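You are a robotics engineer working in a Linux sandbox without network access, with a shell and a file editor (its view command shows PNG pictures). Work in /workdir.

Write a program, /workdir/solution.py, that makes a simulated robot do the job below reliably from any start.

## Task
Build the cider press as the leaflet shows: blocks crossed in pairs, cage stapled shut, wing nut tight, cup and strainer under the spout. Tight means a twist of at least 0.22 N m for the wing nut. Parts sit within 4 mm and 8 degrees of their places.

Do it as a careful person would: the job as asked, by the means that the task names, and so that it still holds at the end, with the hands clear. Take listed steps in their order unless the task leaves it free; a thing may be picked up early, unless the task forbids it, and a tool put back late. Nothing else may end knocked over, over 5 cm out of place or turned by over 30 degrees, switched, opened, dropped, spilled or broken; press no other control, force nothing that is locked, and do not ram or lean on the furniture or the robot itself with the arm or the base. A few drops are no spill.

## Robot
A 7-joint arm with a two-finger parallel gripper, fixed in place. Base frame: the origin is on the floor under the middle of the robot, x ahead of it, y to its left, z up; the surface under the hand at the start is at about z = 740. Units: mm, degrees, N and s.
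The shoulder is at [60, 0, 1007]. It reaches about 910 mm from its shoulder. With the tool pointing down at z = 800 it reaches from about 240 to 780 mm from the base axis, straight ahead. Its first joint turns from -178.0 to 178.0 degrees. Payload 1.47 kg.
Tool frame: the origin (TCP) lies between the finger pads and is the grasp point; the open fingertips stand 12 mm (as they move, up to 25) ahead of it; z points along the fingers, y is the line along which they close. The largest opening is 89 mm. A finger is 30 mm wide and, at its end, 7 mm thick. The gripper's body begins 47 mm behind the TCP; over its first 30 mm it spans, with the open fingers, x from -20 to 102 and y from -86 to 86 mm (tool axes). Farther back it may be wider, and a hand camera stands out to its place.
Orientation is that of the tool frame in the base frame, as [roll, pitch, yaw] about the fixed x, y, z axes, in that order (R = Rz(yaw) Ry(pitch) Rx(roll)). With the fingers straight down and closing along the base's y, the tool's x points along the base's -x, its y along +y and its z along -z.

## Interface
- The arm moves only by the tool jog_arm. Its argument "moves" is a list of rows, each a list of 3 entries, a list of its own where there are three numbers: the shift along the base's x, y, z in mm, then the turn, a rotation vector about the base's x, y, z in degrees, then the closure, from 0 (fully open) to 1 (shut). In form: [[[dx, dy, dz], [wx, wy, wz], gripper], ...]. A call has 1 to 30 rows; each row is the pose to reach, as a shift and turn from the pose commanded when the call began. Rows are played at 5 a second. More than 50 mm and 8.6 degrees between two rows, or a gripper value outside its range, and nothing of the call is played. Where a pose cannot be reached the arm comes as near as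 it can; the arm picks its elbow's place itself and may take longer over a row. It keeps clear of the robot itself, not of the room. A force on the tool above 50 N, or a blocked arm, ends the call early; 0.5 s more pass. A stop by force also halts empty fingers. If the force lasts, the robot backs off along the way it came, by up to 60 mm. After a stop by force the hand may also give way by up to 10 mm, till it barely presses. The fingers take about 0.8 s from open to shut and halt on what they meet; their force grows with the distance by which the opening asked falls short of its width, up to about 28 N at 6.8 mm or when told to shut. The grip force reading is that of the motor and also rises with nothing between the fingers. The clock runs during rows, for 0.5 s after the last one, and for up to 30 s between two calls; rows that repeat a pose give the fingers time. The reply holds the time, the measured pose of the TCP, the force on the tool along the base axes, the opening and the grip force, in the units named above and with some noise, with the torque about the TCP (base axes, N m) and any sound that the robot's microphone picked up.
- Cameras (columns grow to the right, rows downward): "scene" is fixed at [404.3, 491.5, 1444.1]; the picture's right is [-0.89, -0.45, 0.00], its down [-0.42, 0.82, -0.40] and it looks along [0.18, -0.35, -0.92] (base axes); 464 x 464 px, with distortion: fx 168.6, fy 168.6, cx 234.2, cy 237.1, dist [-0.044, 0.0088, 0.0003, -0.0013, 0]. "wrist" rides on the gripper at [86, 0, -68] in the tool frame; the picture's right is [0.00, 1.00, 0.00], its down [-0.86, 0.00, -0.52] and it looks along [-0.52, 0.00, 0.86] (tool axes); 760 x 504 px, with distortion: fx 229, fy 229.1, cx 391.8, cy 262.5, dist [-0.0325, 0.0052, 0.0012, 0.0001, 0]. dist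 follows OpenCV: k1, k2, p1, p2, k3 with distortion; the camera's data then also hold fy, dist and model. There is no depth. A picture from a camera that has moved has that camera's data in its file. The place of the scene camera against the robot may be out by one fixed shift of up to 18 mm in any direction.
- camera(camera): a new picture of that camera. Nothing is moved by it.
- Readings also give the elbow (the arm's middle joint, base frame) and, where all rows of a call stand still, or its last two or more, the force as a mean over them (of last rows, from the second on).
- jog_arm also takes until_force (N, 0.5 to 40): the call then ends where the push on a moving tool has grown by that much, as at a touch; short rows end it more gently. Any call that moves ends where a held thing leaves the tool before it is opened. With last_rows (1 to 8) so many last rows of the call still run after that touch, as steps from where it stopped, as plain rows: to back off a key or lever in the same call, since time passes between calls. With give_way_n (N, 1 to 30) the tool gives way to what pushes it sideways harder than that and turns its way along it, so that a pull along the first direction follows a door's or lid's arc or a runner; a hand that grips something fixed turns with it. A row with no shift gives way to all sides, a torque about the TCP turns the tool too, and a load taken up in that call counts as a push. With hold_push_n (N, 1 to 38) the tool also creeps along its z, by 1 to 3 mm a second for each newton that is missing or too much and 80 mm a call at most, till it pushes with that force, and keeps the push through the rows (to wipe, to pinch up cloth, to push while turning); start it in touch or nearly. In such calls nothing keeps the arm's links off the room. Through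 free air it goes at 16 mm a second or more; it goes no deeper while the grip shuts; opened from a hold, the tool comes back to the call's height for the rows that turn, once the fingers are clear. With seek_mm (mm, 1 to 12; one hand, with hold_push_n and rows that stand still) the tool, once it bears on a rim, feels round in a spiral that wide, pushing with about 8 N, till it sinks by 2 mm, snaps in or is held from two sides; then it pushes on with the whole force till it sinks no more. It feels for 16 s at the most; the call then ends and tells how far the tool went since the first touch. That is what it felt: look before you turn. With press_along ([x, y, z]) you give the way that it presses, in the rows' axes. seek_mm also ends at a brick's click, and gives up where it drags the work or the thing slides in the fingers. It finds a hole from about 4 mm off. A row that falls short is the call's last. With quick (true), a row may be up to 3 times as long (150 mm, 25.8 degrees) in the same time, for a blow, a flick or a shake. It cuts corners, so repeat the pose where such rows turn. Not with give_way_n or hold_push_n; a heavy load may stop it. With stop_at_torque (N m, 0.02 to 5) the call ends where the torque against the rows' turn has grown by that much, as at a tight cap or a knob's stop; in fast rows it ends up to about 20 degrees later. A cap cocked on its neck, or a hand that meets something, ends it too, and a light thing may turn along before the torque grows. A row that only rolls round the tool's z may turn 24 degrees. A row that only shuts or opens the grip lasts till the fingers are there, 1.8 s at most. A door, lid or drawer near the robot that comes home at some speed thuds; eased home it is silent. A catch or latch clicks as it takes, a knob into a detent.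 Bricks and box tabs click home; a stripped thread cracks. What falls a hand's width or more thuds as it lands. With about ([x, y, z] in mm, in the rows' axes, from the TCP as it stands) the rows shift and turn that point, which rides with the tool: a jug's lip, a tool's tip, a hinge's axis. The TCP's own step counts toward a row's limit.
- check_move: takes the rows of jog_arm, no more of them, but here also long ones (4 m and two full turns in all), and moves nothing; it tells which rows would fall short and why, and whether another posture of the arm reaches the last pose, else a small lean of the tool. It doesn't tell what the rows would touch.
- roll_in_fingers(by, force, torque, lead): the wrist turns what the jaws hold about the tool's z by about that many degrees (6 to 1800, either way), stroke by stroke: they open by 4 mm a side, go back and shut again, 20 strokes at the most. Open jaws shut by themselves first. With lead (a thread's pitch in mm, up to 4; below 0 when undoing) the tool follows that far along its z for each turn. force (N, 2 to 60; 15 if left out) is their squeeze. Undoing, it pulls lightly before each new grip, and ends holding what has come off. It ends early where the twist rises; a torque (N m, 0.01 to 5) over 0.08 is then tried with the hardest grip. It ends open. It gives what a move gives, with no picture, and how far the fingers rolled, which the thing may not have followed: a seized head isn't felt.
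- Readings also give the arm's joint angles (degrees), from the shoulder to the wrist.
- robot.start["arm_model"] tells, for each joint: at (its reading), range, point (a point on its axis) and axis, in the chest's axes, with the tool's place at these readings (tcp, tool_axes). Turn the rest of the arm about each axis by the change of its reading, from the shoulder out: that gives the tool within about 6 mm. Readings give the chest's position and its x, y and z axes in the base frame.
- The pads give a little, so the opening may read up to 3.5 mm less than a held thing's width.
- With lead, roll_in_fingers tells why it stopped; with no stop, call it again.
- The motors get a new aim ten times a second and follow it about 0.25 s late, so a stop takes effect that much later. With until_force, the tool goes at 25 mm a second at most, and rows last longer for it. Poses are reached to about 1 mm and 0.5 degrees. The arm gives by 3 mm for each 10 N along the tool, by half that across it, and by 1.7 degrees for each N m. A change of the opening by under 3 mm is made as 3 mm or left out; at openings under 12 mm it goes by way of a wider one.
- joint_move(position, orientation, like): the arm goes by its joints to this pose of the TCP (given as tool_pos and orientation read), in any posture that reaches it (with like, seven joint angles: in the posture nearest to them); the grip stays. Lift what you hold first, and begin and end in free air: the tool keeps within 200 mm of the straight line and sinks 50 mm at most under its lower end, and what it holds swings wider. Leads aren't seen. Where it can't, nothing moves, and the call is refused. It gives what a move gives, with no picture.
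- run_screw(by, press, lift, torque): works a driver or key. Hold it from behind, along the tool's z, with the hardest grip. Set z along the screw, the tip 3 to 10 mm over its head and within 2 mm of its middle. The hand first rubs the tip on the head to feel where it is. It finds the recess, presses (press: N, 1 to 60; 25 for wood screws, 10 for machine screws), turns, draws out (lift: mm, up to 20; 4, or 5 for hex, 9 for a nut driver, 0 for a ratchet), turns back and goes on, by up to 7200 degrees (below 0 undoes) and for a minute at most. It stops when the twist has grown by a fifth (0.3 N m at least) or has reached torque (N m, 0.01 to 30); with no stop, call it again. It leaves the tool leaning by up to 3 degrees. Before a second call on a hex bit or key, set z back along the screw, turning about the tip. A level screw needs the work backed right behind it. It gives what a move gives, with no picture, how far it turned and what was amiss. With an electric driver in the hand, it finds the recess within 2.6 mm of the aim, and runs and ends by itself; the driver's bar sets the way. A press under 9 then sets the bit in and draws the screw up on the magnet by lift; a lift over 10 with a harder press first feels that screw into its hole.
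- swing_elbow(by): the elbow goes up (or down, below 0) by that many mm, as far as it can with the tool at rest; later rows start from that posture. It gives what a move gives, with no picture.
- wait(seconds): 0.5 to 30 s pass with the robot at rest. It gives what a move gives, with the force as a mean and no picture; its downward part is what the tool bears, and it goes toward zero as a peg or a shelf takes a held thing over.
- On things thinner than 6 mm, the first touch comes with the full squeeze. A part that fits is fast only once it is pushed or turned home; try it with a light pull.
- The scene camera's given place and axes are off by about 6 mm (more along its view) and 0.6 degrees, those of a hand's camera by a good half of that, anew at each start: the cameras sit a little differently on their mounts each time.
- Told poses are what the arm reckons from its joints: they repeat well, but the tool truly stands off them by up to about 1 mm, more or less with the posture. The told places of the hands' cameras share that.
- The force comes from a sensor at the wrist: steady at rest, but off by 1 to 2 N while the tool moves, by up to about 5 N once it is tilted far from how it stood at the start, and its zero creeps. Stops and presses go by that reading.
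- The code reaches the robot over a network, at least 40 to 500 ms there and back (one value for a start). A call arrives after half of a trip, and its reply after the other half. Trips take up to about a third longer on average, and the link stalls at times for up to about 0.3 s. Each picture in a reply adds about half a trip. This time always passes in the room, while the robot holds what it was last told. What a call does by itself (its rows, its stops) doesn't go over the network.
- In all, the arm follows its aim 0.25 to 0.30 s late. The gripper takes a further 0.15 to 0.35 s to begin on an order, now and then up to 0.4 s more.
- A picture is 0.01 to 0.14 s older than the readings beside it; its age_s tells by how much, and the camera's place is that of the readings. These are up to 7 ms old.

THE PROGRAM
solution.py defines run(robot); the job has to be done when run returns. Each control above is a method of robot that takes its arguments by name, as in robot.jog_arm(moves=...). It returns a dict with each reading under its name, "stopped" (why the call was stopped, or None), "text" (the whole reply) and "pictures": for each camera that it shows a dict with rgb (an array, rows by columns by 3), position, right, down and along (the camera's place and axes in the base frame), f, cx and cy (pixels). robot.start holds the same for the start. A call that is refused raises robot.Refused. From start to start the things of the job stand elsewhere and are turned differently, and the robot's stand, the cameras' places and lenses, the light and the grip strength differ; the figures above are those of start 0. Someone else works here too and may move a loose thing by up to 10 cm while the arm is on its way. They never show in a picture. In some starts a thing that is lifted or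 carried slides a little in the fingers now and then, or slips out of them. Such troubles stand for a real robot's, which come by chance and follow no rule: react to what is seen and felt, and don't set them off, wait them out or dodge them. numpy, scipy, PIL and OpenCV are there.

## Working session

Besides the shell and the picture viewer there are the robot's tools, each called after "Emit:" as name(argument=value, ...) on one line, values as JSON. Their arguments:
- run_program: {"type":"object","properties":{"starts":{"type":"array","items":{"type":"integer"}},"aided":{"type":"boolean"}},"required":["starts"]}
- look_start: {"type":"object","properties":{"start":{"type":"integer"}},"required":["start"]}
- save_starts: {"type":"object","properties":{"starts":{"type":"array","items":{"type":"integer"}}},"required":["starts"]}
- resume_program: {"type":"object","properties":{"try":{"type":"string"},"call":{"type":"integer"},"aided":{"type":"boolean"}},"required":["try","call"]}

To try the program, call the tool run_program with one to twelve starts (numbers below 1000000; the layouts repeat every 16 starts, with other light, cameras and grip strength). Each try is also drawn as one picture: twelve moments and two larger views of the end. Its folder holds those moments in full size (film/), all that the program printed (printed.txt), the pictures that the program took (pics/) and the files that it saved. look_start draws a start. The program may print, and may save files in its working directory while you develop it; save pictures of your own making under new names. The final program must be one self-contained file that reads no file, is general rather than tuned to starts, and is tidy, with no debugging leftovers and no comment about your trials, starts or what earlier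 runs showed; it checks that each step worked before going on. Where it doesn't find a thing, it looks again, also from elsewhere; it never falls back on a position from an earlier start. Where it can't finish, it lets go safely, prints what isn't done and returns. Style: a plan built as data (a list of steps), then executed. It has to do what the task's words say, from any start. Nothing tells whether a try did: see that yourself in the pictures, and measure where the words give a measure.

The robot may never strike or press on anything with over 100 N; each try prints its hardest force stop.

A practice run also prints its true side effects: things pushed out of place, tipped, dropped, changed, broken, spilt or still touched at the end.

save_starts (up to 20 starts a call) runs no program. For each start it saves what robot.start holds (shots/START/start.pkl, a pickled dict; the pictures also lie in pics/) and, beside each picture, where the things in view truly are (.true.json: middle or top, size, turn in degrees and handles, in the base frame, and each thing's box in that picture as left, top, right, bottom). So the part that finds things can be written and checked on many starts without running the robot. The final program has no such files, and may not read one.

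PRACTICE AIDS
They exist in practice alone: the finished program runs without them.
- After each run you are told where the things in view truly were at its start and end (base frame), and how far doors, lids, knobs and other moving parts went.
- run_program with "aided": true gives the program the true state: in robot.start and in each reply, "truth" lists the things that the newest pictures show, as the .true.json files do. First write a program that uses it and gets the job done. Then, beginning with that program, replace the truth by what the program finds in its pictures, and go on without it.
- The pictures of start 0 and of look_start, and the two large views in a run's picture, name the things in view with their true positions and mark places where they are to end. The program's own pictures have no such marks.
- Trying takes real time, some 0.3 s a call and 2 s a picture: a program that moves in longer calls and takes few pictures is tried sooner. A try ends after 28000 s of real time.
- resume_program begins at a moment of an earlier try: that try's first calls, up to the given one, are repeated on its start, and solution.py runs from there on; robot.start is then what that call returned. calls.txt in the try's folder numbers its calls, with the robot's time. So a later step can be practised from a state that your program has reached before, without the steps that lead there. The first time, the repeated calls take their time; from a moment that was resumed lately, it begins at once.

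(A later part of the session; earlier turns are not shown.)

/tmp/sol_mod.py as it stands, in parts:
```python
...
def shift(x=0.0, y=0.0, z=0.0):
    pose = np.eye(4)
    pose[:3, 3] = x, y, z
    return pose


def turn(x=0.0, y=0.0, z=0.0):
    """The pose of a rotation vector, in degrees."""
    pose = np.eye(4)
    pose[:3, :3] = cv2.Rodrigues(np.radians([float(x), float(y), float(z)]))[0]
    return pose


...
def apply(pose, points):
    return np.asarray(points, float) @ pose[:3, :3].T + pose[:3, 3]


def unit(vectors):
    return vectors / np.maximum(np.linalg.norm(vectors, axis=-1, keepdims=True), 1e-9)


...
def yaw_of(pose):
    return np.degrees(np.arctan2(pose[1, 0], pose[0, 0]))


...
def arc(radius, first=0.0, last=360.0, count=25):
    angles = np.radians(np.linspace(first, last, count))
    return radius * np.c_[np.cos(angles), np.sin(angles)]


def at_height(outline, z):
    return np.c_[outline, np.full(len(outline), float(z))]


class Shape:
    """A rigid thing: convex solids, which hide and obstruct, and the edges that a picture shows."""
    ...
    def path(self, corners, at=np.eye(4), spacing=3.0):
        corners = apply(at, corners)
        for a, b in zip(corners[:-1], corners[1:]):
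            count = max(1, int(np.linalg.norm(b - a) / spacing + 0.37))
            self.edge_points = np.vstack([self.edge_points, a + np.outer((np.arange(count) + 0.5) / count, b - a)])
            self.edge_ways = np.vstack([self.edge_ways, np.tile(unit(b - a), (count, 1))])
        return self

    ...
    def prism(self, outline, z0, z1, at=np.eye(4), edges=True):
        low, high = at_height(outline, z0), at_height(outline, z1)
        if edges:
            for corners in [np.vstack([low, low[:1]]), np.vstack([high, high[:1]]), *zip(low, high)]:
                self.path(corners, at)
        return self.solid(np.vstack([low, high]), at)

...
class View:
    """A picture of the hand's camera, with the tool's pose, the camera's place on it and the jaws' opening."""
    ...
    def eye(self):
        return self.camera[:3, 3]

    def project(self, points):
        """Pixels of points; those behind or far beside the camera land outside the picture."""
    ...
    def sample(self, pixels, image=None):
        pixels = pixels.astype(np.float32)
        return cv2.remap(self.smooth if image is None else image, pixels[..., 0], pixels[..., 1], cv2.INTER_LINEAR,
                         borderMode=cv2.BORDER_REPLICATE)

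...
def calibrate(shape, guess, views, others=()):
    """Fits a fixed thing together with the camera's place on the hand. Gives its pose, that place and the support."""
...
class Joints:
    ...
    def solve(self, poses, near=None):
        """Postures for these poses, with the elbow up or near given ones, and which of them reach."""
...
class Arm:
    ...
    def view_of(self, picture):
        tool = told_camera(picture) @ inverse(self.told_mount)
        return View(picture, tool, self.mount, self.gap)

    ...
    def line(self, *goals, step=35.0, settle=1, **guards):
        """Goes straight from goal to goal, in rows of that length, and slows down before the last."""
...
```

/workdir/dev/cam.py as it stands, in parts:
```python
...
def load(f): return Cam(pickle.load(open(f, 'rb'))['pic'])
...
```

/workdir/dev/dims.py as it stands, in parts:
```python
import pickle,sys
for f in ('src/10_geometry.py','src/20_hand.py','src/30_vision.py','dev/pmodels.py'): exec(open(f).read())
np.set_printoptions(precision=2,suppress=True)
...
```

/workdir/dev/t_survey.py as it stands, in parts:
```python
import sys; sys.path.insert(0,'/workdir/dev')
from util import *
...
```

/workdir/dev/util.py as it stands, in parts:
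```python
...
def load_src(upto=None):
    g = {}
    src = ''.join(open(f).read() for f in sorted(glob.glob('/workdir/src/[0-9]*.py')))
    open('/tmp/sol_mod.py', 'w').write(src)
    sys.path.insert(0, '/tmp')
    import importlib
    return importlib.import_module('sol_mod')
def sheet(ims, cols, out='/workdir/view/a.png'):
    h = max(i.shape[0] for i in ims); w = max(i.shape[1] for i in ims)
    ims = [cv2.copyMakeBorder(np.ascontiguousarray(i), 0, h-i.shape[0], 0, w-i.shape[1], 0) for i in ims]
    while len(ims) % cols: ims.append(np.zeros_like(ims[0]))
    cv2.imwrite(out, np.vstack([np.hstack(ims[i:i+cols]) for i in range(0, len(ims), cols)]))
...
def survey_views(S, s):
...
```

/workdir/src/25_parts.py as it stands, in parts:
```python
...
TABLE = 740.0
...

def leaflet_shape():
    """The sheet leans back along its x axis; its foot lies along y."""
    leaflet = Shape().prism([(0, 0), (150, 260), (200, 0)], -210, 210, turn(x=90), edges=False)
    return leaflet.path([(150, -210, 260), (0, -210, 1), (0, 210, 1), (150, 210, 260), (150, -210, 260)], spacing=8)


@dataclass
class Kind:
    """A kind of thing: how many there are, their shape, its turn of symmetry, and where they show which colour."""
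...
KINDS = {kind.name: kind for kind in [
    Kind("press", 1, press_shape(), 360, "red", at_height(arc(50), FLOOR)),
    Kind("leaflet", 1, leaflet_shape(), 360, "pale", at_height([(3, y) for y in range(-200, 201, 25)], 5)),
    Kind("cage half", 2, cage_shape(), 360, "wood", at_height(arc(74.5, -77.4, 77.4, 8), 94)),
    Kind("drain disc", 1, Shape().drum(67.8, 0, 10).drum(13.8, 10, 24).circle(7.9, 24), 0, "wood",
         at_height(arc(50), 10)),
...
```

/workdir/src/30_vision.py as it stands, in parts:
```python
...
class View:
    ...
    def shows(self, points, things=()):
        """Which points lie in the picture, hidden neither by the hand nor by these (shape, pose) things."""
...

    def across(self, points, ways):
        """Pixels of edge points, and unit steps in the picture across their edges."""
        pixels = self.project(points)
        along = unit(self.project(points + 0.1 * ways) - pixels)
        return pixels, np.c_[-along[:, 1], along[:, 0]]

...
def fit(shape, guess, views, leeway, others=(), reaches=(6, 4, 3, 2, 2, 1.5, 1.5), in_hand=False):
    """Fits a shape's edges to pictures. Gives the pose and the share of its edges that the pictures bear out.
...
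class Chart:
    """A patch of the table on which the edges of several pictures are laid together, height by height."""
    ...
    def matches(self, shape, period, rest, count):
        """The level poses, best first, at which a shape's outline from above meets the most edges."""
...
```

View /workdir/view/a.png

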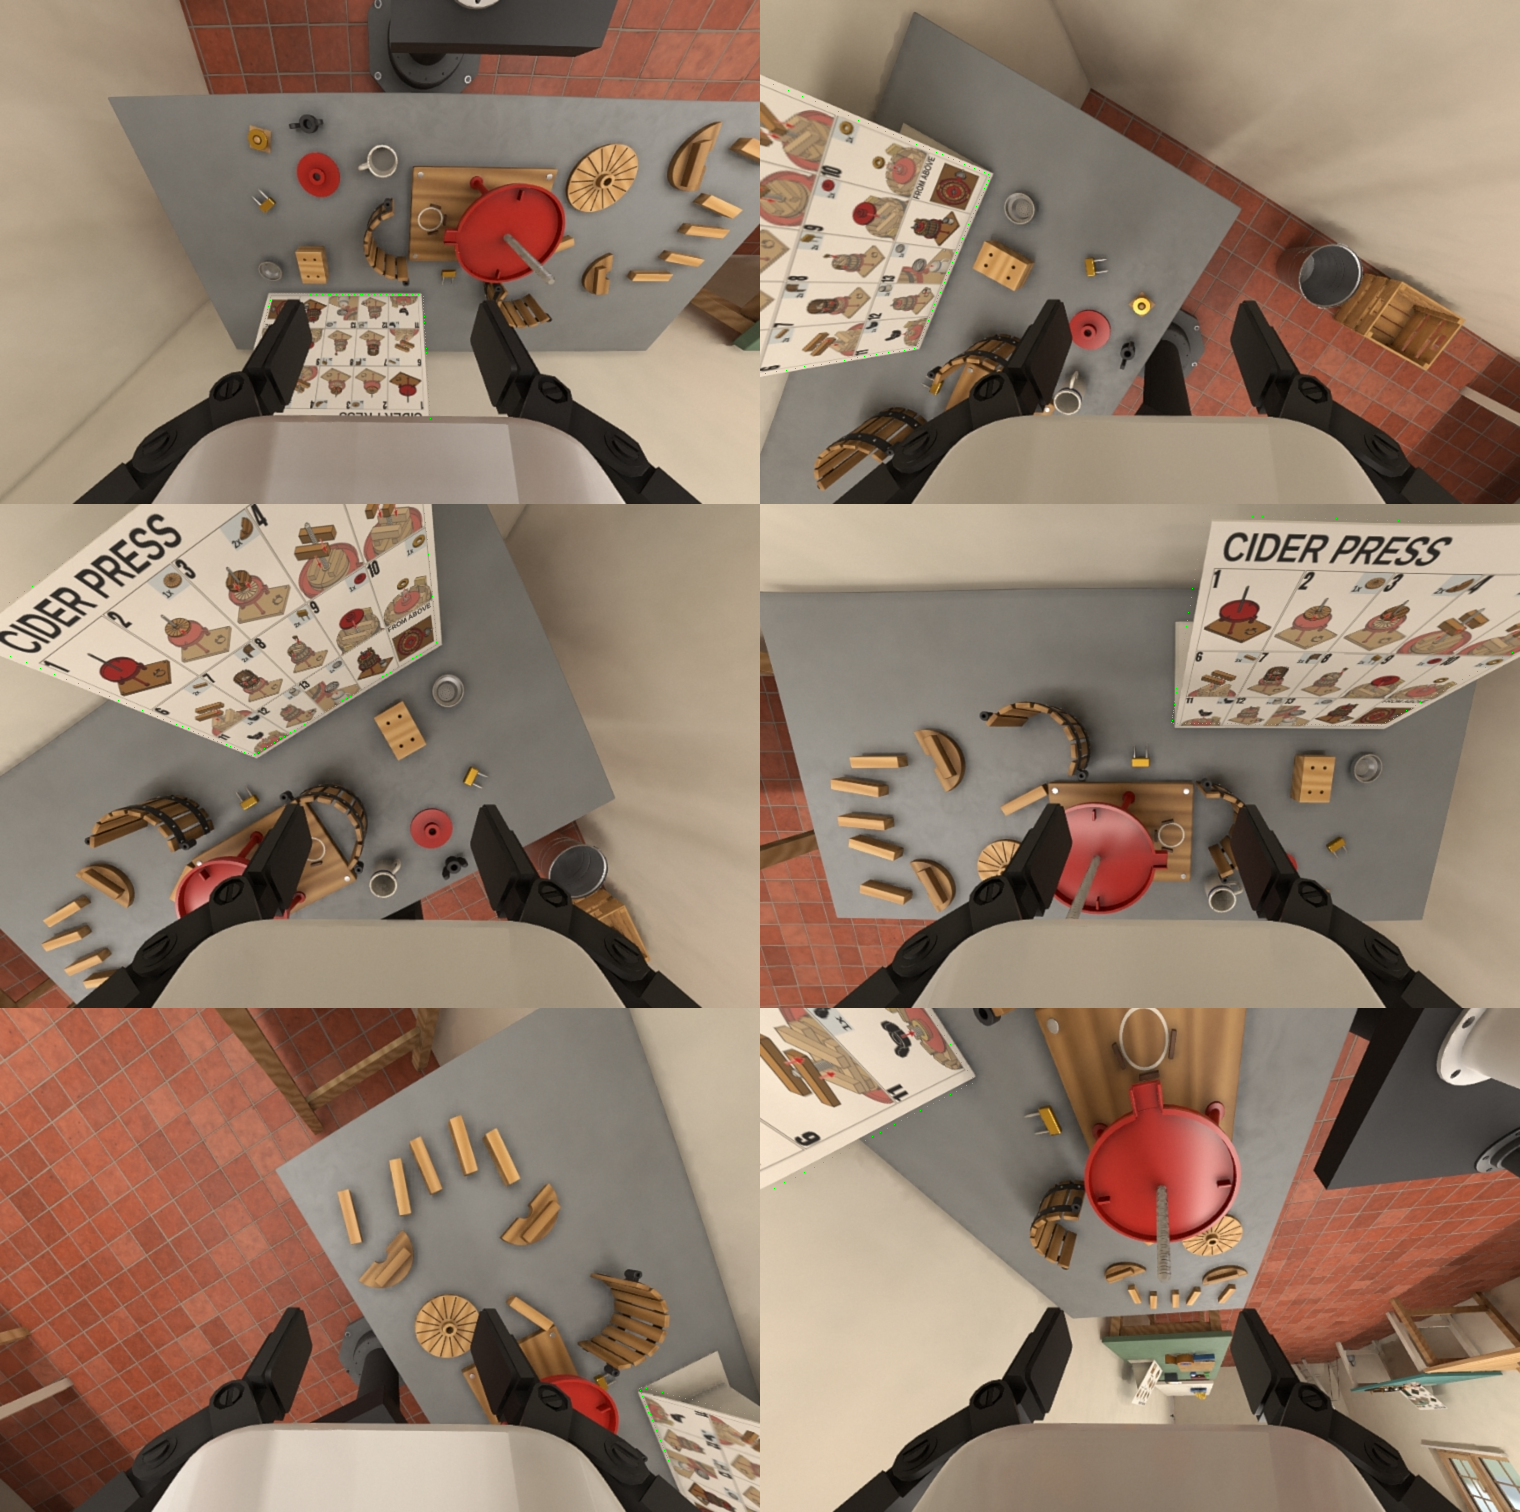

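```bash
cd /workdir && python3 - <<'EOF'
import sys; sys.path.insert(0,'/workdir/dev')
from util import *
S=load_src()
arm,views,press=survey_views(S,0)
ims=[]
for i in (3,2):
    v=views[i]
    u,w=np.meshgrid(np.arange(230,-230,-.5),np.arange(340,-20,-.5))
    P=np.stack([684+w*0.5,-250+u,740+w*0.866],-1)
    im=v.sample(v.project(P),v.rgb)[...,::-1].copy()
    for k in range(0,340,20): cv2.line(im,(0,int((340-k)*2)),(14,int((340-k)*2)),(0,255,0),1); cv2.putText(im,str(k),(14,int((340-k)*2)+4),0,.35,(255,0,0),1)
    for k in range(-220,230,20): cv2.line(im,(int((230-k)*2),700),(int((230-k)*2),720),(0,255,0),1); cv2.putText(im,str(k),(int((230-k)*2)-10,698),0,.3,(255,0,0),1)
    ims.append(im)
sheet(ims,2)
EOF
```

```text
(no output)
```

View /workdir/view/a.png

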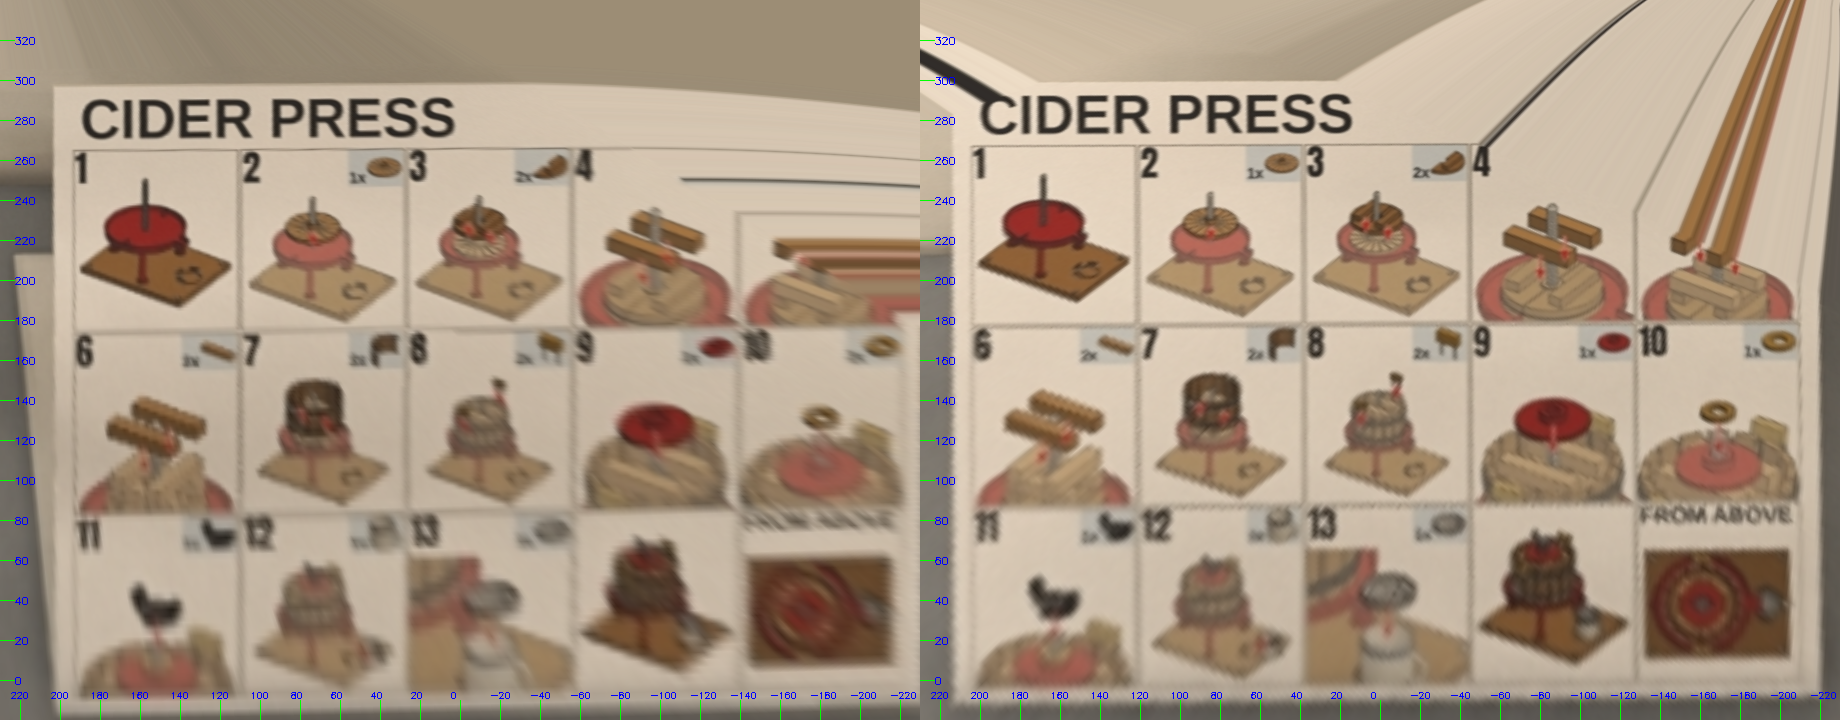

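```bash
cd /workdir && python3 - <<'EOF'
import sys; sys.path.insert(0,'/workdir/dev')
from util import *
S=load_src(); np.set_printoptions(precision=1,suppress=True)
arm,views,press=survey_views(S,0)
def P(u,w): return np.array([684+w*0.5,-250+u,740+w*0.866])
for n,a,b in [('A',(193,265),(204,267)),('B',(192,85),(204.5,87)),('C',(-140,175),(-128,177)),('BL',(202,-12),(214,-12)),('BR',(-231,-13),(-219,-13)),('TL',(202.5,297),(213.5,299))]:
    M=np.zeros((3,3));r=np.zeros(3)
    for v,q in ((views[3],a),(views[2],b)):
        d=S.unit(P(*q)-v.eye);Q=np.eye(3)-np.outer(d,d);M+=Q;r+=Q@v.eye
    print(n,np.linalg.solve(M,r))
EOF
```

```text
A [810.4 -54.6 978.6]
B [723.4 -55.4 829.3]
C [ 767.7 -376.2  902. ]
BL [676.4 -46.  745.9]
BR [ 676.  -464.2  744.4]
TL [ 825.7  -45.5 1005.5]
```

```bash
cd /workdir && python3 - <<'EOF'
s=open('src/25_parts.py').read()
a=s.index('def leaflet_shape'); b=s.index('@dataclass\nclass Kind')
s=s[:a]+'''def leaflet_shape():
    """The sheet leans back along its x axis; its foot lies along y."""
    leaflet = Shape().prism([(0, 0), (0, 4), (151, 265), (190, 0)], -210, 210, turn(x=90), edges=False)
    return leaflet.path([(151, -210, 265), (0, -210, 4), (0, 210, 4), (151, 210, 265), (151, -210, 265)], spacing=8)


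'''+s[b:]
s=s.replace('''"pale", at_height([(3, y) for y in range(-200, 201, 25)], 5)),''','''"pale",
         np.array([(x, y, 6 + x * 1.73) for x in range(10, 150, 26) for y in range(-180, 181, 72)])),''')
open('src/25_parts.py','w').write(s)
s=open('src/30_vision.py').read()
s=s.replace('''    def across(self, points, ways):''','''    def tint(self, points):
        """Redness, yellowness and lightness at these points, against the grey of the table round about."""
        around = at_height(np.vstack([arc(radius) for radius in range(40, 241, 40)]) + points[:, :2].mean(0), TABLE)
        spots, table = (np.log(self.sample(self.project(where)[None])[0] + 5) for where in (points, around))
        table = table[np.argsort(np.ptp(table, axis=1) + ~self.shows(around))[:len(table) // 3]]
        red, green, blue = np.median(spots, 0) - np.median(table, 0)
        return np.array([red - green, green - blue, green])

    def across(self, points, ways):''')
open('src/30_vision.py','w').write(s)
EOF
cat > dev/t_survey.py <<'EOF'
import sys; sys.path.insert(0,'/workdir/dev')
from util import *
S=load_src(); np.set_printoptions(precision=2,suppress=True,linewidth=160)
res={}
for s in map(int,sys.argv[2:]):
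    arm,views,pose=survey_views(S,s)
    known=[(S.KINDS['press'].shape,pose)]
    ch=S.Chart(pose,(850,450),views[1:9],known)
    for k in list(S.KINDS.values())[1:]:
        rest=S.shift(z=8.2) if k.name=='washer' else np.eye(4)
        for g,sc in ch.matches(k.shape,k.period,rest,k.count+(30 if k.name=='leaflet' else 5)):
            near=sorted(views[1:9],key=lambda v:np.linalg.norm(v.eye-g[:3,3]))
            near=[v for v in near if v.shows(S.apply(g,k.spots),known).mean()>0.5][:3]
            if not near: continue
            p,sup=S.fit(k.shape,g,near,np.array([4,4,.5,.1,.1,5]),known,reaches=(3,2,2,1.5))
            col=np.median([v.tint(S.apply(p,k.spots)) for v in near],0)
            res.setdefault((s,k.name),[]).append((p,sc,sup,col))
pickle.dump(res,open(sys.argv[1],'wb'))
EOF
export OMP_NUM_THREADS=1 OPENBLAS_NUM_THREADS=1
(python3 dev/t_survey.py /tmp/r1.pkl 0 1 2 3 4 5 & sleep 2; python3 dev/t_survey.py /tmp/r2.pkl 7 9 10 12 13 14; wait) && python3 - <<'EOF'
import sys; sys.path.insert(0,'/workdir/dev')
from util import *
S=load_src(); np.set_printoptions(precision=2,suppress=True,linewidth=160)
res={**pickle.load(open('/tmp/r1.pkl','rb')),**pickle.load(open('/tmp/r2.pkl','rb'))}
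for k in list(S.KINDS.values())[1:]:
    good=[];bad=[]
    for (s,n),L in res.items():
        if n!=k.name: continue
        L=sorted(L,key=lambda r:-(r[1]+r[2]))
        good+=[[r[1],r[2],*r[3]] for r in L[:k.count]]; bad+=[[r[1],r[2],*r[3]] for r in L[k.count:]]
        if n=='leaflet': print(s,[(r[0][:2,3].round(),round(S.yaw_of(r[0])),round(float(r[1]),2),round(r[2],2)) for r in L if r[3][2]>0.15][:2])
    print(k.name,'min',np.min(good,0),'max',np.max(good,0),'bad max',np.max(bad,0)[:2])
EOF
```

```text
0 [(array([ 677., -256.]), 0, 0.73, np.float32(0.97)), (array([926., 176.]), 180, 0.45, np.float32(0.32))]
1 []
2 [(array([929., 148.]), 180, 0.57, np.float32(0.56)), (array([929., 112.]), 180, 0.56, np.float32(0.48))]
3 [(array([ 621., -397.]), 1, 0.6, np.float32(0.95)), (array([ 620., -312.]), 1, 0.55, np.float32(0.48))]
4 [(array([928.,  99.]), -180, 0.52, np.float32(0.51)), (array([928., 123.]), -180, 0.52, np.float32(0.5))]
5 [(array([929., -47.]), 180, 0.62, np.float32(0.67))]
7 [(array([ 635., -285.]), 0, 0.71, np.float32(0.95)), (array([183., 156.]), -180, 0.51, np.float32(0.46))]
9 [(array([ 768., -339.]), -1, 0.47, np.float32(1.0)), (array([ 284., -555.]), -180, 0.46, np.float32(0.37))]
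10 [(array([ 635., -289.]), 6, 0.73, np.float32(0.72)), (array([ 626., -208.]), 6, 0.69, np.float32(0.45))]
12 [(array([916., 202.]), -134, 0.5, np.float32(0.39)), (array([927., 192.]), -134, 0.49, np.float32(0.39))]
13 [(array([ 641., -328.]), -8, 0.63, np.float32(0.97)), (array([180., 114.]), -180, 0.5, np.float32(0.43))]
14 [(array([ 668., -416.]), -1, 0.52, np.float32(0.97))]
leaflet min [ 0.47  0.48  0.02  0.03 -0.44] max [0.73 1.   0.45 0.24 0.49] bad max [0.73 0.78]
cage half min [ 0.53  0.73  0.24  0.32 -0.06] max [0.66 0.89 0.28 0.42 0.11] bad max [0.32 0.31]
drain disc min [0.63 0.86 0.22 0.36 0.08] max [0.73 0.94 0.26 0.42 0.18] bad max [0.55 0.48]
half-moon board min [ 0.7   0.83  0.24  0.32 -0.4 ] max [ 0.8   0.96  0.31  0.43 -0.09] bad max [0.53 0.39]
staple rest min [0.82 0.86 0.23 0.41 0.16] max [0.89 0.98 0.26 0.44 0.24] bad max [0.39 0.49]
pressure plate min [ 0.83  0.87  0.87  0.04 -0.98] max [ 0.88  0.97  1.23  0.19 -0.6 ] bad max [0.41 0.49]
cup min [0.65 0.62 0.   0.02 0.18] max [0.78 0.86 0.07 0.05 0.52] bad max [0.44 0.45]
block min [0.72 0.71 0.17 0.31 0.05] max [0.88 0.99 0.28 0.48 0.24] bad max [0.67 0.63]
strainer min [ 0.66  0.6  -0.02 -0.03 -0.02] max [0.79 0.81 0.04 0.05 0.47] bad max [0.54 0.53]
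washer min [ 0.78  0.81  0.24  0.85 -0.18] max [0.9  0.97 0.31 1.05 0.22] bad max [0.63 0.7 ]
wing nut min [ 0.58  0.6   0.01 -0.01 -0.91] max [ 0.68  0.91  0.04  0.02 -0.64] bad max [0.7  0.67]
staple min [ 0.5   0.63  0.2   0.98 -0.21] max [0.72 0.9  0.32 1.21 0.4 ] bad max [0.7  0.71]
```

```bash
cd /workdir
ls runs/005_start0/*.pkl runs/006_start0/*.pkl | tr '\n' ' '; cat dev/mont.py; python3 - <<'EOF'
import sys; sys.path.insert(0,'/workdir/dev')
from util import *
S=load_src(); np.set_printoptions(precision=1,suppress=True,linewidth=150)
arm,views,press=survey_views(S,0)
print(arm.joints.limits.T); print(arm.joints.points, arm.joints.axes, arm.joints.tool)
ims=[]
for f in sorted(glob.glob('runs/005_start0/washer*.pkl')):
    v=S.View(pickle.load(open(f,'rb'))['pic'],np.eye(4),np.eye(4),88); p=pickle.load(open(f,'rb'))['pic']
    v=arm.view_of(p); u=v.project(np.array([303.5,-381.5,750.])).astype(int)
    ims.append(cv2.resize(v.rgb[max(u[1]-70,0):u[1]+70,u[0]-70:u[0]+70,::-1],None,fx=3,fy=3,interpolation=cv2.INTER_CUBIC))
sheet(ims,len(ims))
EOF
```

```text
runs/005_start0/block0.pkl runs/005_start0/block1.pkl runs/005_start0/block2.pkl runs/005_start0/cage0.pkl runs/005_start0/cage1.pkl runs/005_start0/cage2.pkl runs/005_start0/cup0.pkl runs/005_start0/cup1.pkl runs/005_start0/cup2.pkl runs/005_start0/disc0.pkl runs/005_start0/disc1.pkl runs/005_start0/disc2.pkl runs/005_start0/g0.pkl runs/005_start0/g1.pkl runs/005_start0/g2.pkl runs/005_start0/g3.pkl runs/005_start0/gw0.pkl runs/005_start0/gw1.pkl runs/005_start0/gw2.pkl runs/005_start0/gw3.pkl runs/005_start0/moon0.pkl runs/005_start0/moon1.pkl runs/005_start0/moon2.pkl runs/005_start0/nut0.pkl runs/005_start0/nut1.pkl runs/005_start0/nut2.pkl runs/005_start0/p0.pkl runs/005_start0/p1.pkl runs/005_start0/p2.pkl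 runs/005_start0/p3.pkl runs/005_start0/p4.pkl runs/005_start0/plate0.pkl runs/005_start0/plate1.pkl runs/005_start0/plate2.pkl runs/005_start0/rest0.pkl runs/005_start0/rest1.pkl runs/005_start0/rest2.pkl runs/005_start0/staple0.pkl runs/005_start0/staple1.pkl runs/005_start0/staple2.pkl runs/005_start0/strainer0.pkl runs/005_start0/strainer1.pkl runs/005_start0/strainer2.pkl runs/005_start0/washer0.pkl runs/005_start0/washer1.pkl runs/005_start0/washer2.pkl runs/006_start0/block0.pkl runs/006_start0/block1.pkl runs/006_start0/block2.pkl runs/006_start0/disc0.pkl runs/006_start0/disc1.pkl runs/006_start0/disc2.pkl runs/006_start0/f0.pkl runs/006_start0/f1.pkl runs/006_start0/f2.pkl runs/006_start0/f3.pkl runs/006_start0/f4.pkl runs/006_start0/f5.pkl runs/006_start0/g0.pkl runs/006_start0/g1.pkl runs/006_start0/g2.pkl runs/006_start0/g3.pkl runs/006_start0/gw0.pkl runs/006_start0/gw1.pkl runs/006_start0/gw2.pkl runs/006_start0/gw3.pkl runs/006_start0/moon0.pkl runs/006_start0/moon1.pkl runs/006_start0/moon2.pkl runs/006_start0/nut3.pkl runs/006_start0/nut4.pkl runs/006_start0/nut5.pkl runs/006_start0/plate0.pkl runs/006_start0/plate1.pkl runs/006_start0/plate2.pkl runs/006_start0/rest0.pkl runs/006_start0/rest1.pkl runs/006_start0/rest2.pkl runs/006_start0/strainer0.pkl runs/006_start0/strainer1.pkl runs/006_start0/strainer2.pkl import sys,pickle,cv2,numpy as np
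d=sys.argv[1]; names=sys.argv[2].split(','); cols=int(sys.argv[3]) if len(sys.argv)>3 else 2
crop=[int(v) for v in sys.argv[4].split(',')] if len(sys.argv)>4 else None
sc=float(sys.argv[5]) if len(sys.argv)>5 else 1
ims=[]
for n in names:
    try: im=pickle.load(open(f'{d}/{n}.pkl','rb'))['pic']['rgb'][...,::-1]
    except FileNotFoundError: im=cv2.imread(f'{d}/{n}.png')
    if crop: im=im[crop[1]:crop[3],crop[0]:crop[2]]
    im=cv2.resize(im,None,fx=sc,fy=sc,interpolation=cv2.INTER_CUBIC)
    cv2.putText(im,n,(4,16),0,0.55,(0,255,255),1); ims.append(im)
while len(ims)%cols: ims.append(np.zeros_like(ims[0]))
cv2.imwrite('view/a.png',np.vstack([np.hstack(ims[i:i+cols]) for i in range(0,len(ims),cols)]))
[[-175. -116. -175.   -3. -175.  -95. -175.]
 [ 175.  118.  175.  181.  175.  178.  175.]]
[[  60.1    0.1 1007. ]
 [  60.1    0.1 1007. ]
 [  61.7  188.2 1231.6]
 [  95.8  157.5 1257.1]
 [ 322.6  -66.7 1404.3]
 [ 322.6  -66.7 1404.3]
 [ 370.8 -125.5 1307.3]] [[ 0.   0.   1. ]
 [ 1.  -0.   0. ]
 [ 0.   0.6  0.8]
 [ 0.8  0.5 -0.4]
 [ 0.6 -0.8  0.2]
 [ 0.8  0.6  0. ]
 [ 0.   0.  -1. ]] [[  -1.    -0.     0.   370.9]
 [  -0.     1.     0.  -125.4]
 [  -0.     0.    -1.  1157.5]
 [   0.     0.     0.     1. ]]
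```

View /workdir/view/a.png

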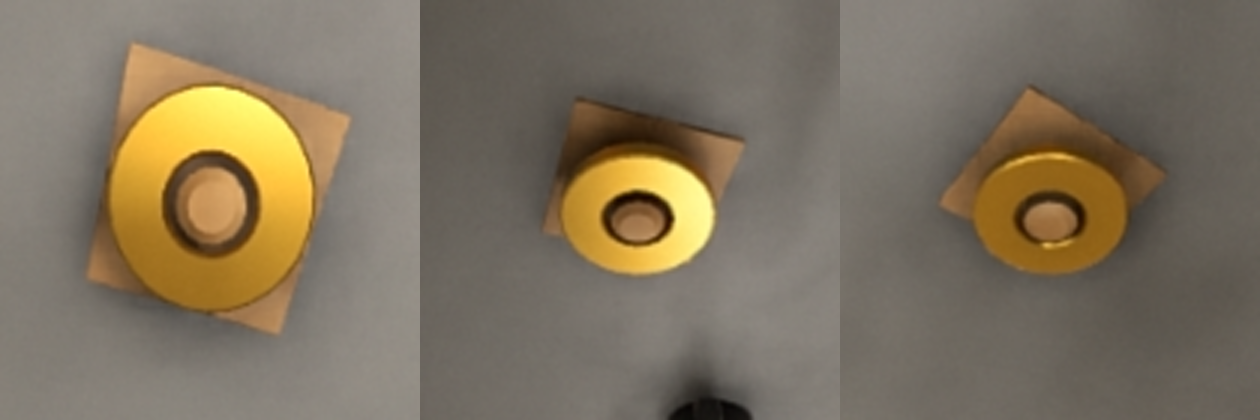

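```bash
cd /workdir && python3 - <<'EOF'
import pickle,numpy as np
for s in range(16):
    d=pickle.load(open(f'shots/{s}/start.pkl','rb')); p=np.array(d['pictures']['scene']['position'])
    print(s,p.round(),'r',round(np.hypot(p[0]-60,p[1])),'az',round(np.degrees(np.arctan2(p[1],p[0]-60))),d['tool_pos'],d['chest position'], d['pictures']['scene']['along'])
print(d.keys())
EOF
cat runs/007_start0/printed.txt | head -30
```

```text
0 [ 404.  492. 1444.] r 600 az 55 [370.7, -125.6, 1157.5] [0.1, 0.1, 1007.0] [ 0.1804 -0.3531 -0.918 ]
1 [  60. -639. 1448.] r 639 az -90 [388.3, 48.4, 1175.9] [0.2, 0.1, 1007.1] [ 0.4093  0.4758 -0.7785]
2 [ 227.  639. 1446.] r 660 az 75 [389.2, -42.2, 1180.6] [0.0, -0.2, 1007.1] [ 0.301  -0.4677 -0.8311]
3 [ 399. -635. 1448.] r 719 az -62 [365.8, 140.9, 1120.9] [-0.0, -0.3, 1007.0] [-0.0609  0.6444 -0.7623]
4 [  59. -488. 1447.] r 488 az -90 [475.2, -200.3, 1178.7] [0.0, -0.1, 1007.0] [ 0.3667  0.4899 -0.7909]
5 [  61.  487. 1450.] r 487 az 90 [457.5, -200.0, 1112.1] [-0.1, -0.1, 1007.2] [ 0.4745 -0.5418 -0.6937]
6 [ 228.  634. 1290.] r 655 az 75 [389.3, -38.6, 1128.6] [-0.1, -0.2, 1007.1] [ 0.3147 -0.6898 -0.652 ]
7 [ 226.  494. 1443.] r 522 az 71 [397.6, 258.4, 1132.4] [0.1, 0.1, 1007.0] [ 0.2583 -0.2338 -0.9373]
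8 [ 223.  487. 1446.] r 513 az 71 [334.2, -216.4, 1124.1] [0.0, 0.3, 1006.9] [ 0.136  -0.5577 -0.8188]
9 [ 396.  491. 1444.] r 595 az 56 [356.4, -397.7, 1142.6] [-0.2, -0.2, 1006.9] [-0.1754 -0.393  -0.9027]
10 [ 397.  493. 1444.] r 597 az 56 [365.4, 4.9, 1107.8] [-0.1, -0.0, 1007.0] [-0.14   -0.2926 -0.9459]
11 [ 224.  491. 1444.] r 518 az 71 [455.6, 83.2, 1130.1] [-0.1, -0.1, 1006.9] [ 0.1861 -0.3652 -0.9121]
12 [  60.  643. 1446.] r 643 az 90 [368.1, 67.9, 1183.8] [0.2, -0.0, 1007.0] [ 0.4257 -0.2899 -0.8572]
13 [  60. -637. 1449.] r 637 az -90 [306.9, 345.8, 1155.7] [0.0, -0.1, 1007.0] [ 0.4075  0.5626 -0.7193]
14 [ 224. -639. 1285.] r 660 az -76 [392.9, -244.2, 1094.7] [0.1, 0.0, 1007.1] [ 0.1722  0.4525 -0.875 ]
15 [ 228. -635. 1449.] r 657 az -75 [422.1, 255.9, 1178.2] [0.0, 0.1, 1007.1] [ 0.3491  0.6092 -0.7121]
dict_keys(['stopped', 'text', 't', 'tool_pos', 'orientation', 'wrist_force', 'torque', 'finger_gap', 'gripper_force', 'joint angles', 'elbow', 'chest position', 'chest axes', 'pictures', 'arm_model'])
jm 3.2s [-0.1  0.4  0.6] [-0.  -0.   0.1] [27.2 -5.6  0.  93.  -0.  92.6  7.2] [-2.4  0.1  2.3 -0.2  0.2  0.2 -0.2] None
[-0.4  0.2 -0.2] [105.2, 1.4, -52.7, 116.6, 22.4, -21.5, 48.6]
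[ 0.3  0.1 -0.4] [105.4, 1.6, -52.6, 116.4, 23.9, -21.7, 47.6]
[-0.2 -0.5  0.2] [96.2, 1.0, -43.1, 116.4, 24.8, -21.4, 136.6]
[ 0.1 -0.  -0.3] [95.9, 1.3, -43.0, 116.5, 23.7, -22.0, 137.2]
jm 2.5s [ 0.1 -0.6  0. ] [-0.1  0.  -0.1] [-31.7  -2.3   0.  104.4  29.4  97.1  56.9] [-7.3 -0.   7.  -0.1  0.2  0.1 -0.1] None
p5 [ 0.3  0.2 -0. ] None [-36.3, 7.8, 7.1, 124.8, 31.4, 69.4, 43.7]
jm 1.3s [-0.2 -0.   0. ] [-0.  -0.2 -0.1] [-12.  -14.    0.  113.2   9.8  83.1  76.6] [-0.2 -0.2  0.1  0.2  0.1 -0.2  0. ] None
p6 [-0.3 -0.3  0.3] None [-11.4, -4.1, 0.7, 138.2, 13.4, 48.6, 70.3]
jm 1.3s [-0.1  0.6  0. ] [-0.3 -0.1  0.2] [-15.5 -12.8   0.  115.2  28.9  86.8  70.5] [ 0.3 -0.  -0.1  0.  -0.3 -0.1  0.1] None
p7 [0.1 0.2 0.8] None [-14.4, -9.5, 0.5, 129.5, 30.9, 70.7, 63.0]
jm 2.0s [-0.  -0.5  0.6] [ 0.  -0.2  0.1] [  9.2   9.3   0.   85.3   2.4 100.3   9.4] [-0.4 -0.2  0.5  0.1 -0.1 -0.2 -0.1] None
p8 [-0.6 -0.3 -0.6] None [8.5, 9.3, 0.6, 100.9, 2.6, 84.9, 8.6]
jm 2.1s [-0.1  0.4  0.4] [ 0.3 -0.1  0.1] [ 35.7   2.    0.   97.8 -24.2  98.1 -53.9] [-14.9  -0.1  15.2  -0.   -0.3   0.    0.3] None
p9 [ 0.9 -0.1  0.6] None [20.1, 4.6, 14.9, 112.5, -25.3, 82.3, -47.2]
jm 2.2s [-0.1 -0.1 -0.1] [ 0.1  0.2 -0.2] [ 15.1 -30.4   0.  126.5  -0.   83.9  15.1] [-0.8  0.1  0.5 -0.1  0.4  0.1 -0.2] None
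p10 [ 0.2 -0.2 -0.3] None [14.2, -30.5, 0.7, 131.1, 0.3, 79.7, 15.1]
jm 2.3s [0.2 1.2 0.2] [-0.1  0.   0.1] [-19.4 -16.7   0.  115.5  -0.   81.2  -9.4] [ 1.   0.  -0.6 -0.  -0.3  0.   0.4] None
cage3 [-0.5  0.1 -0.6] None [-18.0, -10.7, -1.3, 138.2, -0.4, 52.5, -9.1]
jm 2.1s [ 1.5 -0.1  0. ] [-0.1  0.1 -0.1] [-29.2  11.1   0.   97.4  15.4  84.7  47.6] [ 0.3  0.2 -0.3 -0.2 -0.  -0.1  0.2] None
cage4 [ 0.3 -0.1 -0.4] None [-27.9, 18.6, -0.6, 110.2, 17.5, 65.0, 42.2]
jm 2.6s [ 0.1 -0.1  0.3] [-0.   0.1  0. ] [-26.8 -27.9   0.  141.4  12.   55.8 132.3] [-0.7  0.1  0.7 -0.2  0.3  0.2 -0.2] None
cage5 [ 0.5  0.4 -0.3] None [-24.2, -14.0, -0.2, 155.0, 20.6, 28.6, 123.3]
jm 3.7s [0.5 0.1 0.9] [-0.  -0.1  0.1] [-10.2  -4.4   0.  116.4  -0.   68.   -0.2] [ 1.9  0.  -1.8 -0.1 -0.1  0.1 -0. ] None
cage6 [-0.3 -0.4 -0.3] None [-8.3, 4.5, -2.0, 129.4, 0.3, 46.0, -0.5]
jm 1.7s [0.3 1.5 0. ] [-0. -0. -0.] [16.2 24.5  0.  65.9 -0.  89.6  1.2] [-0.2  0.4  0.4 -0.5 -0.2  0.2  0.2] None
cage7 [ 0.3 -0.1  0.2] None [15.6, 25.8, 0.7, 92.5, -0.4, 61.8, 1.4]
jm 3.2s [ 0.4 -0.2  0.5] [-0.2 -0.1  0.2] [  26.6   12.7    0.    88.7  -22.7   65.9 -116.4] [-4.1  0.1  4.7 -0.1 -1.4  0.4  0.6] None
cage8 [-0.4 -0.1 -0.4] None [26.3, 23.7, -2.1, 108.5, -33.1, 37.5, -100.8]
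refused it found no way there; nothing moved
```

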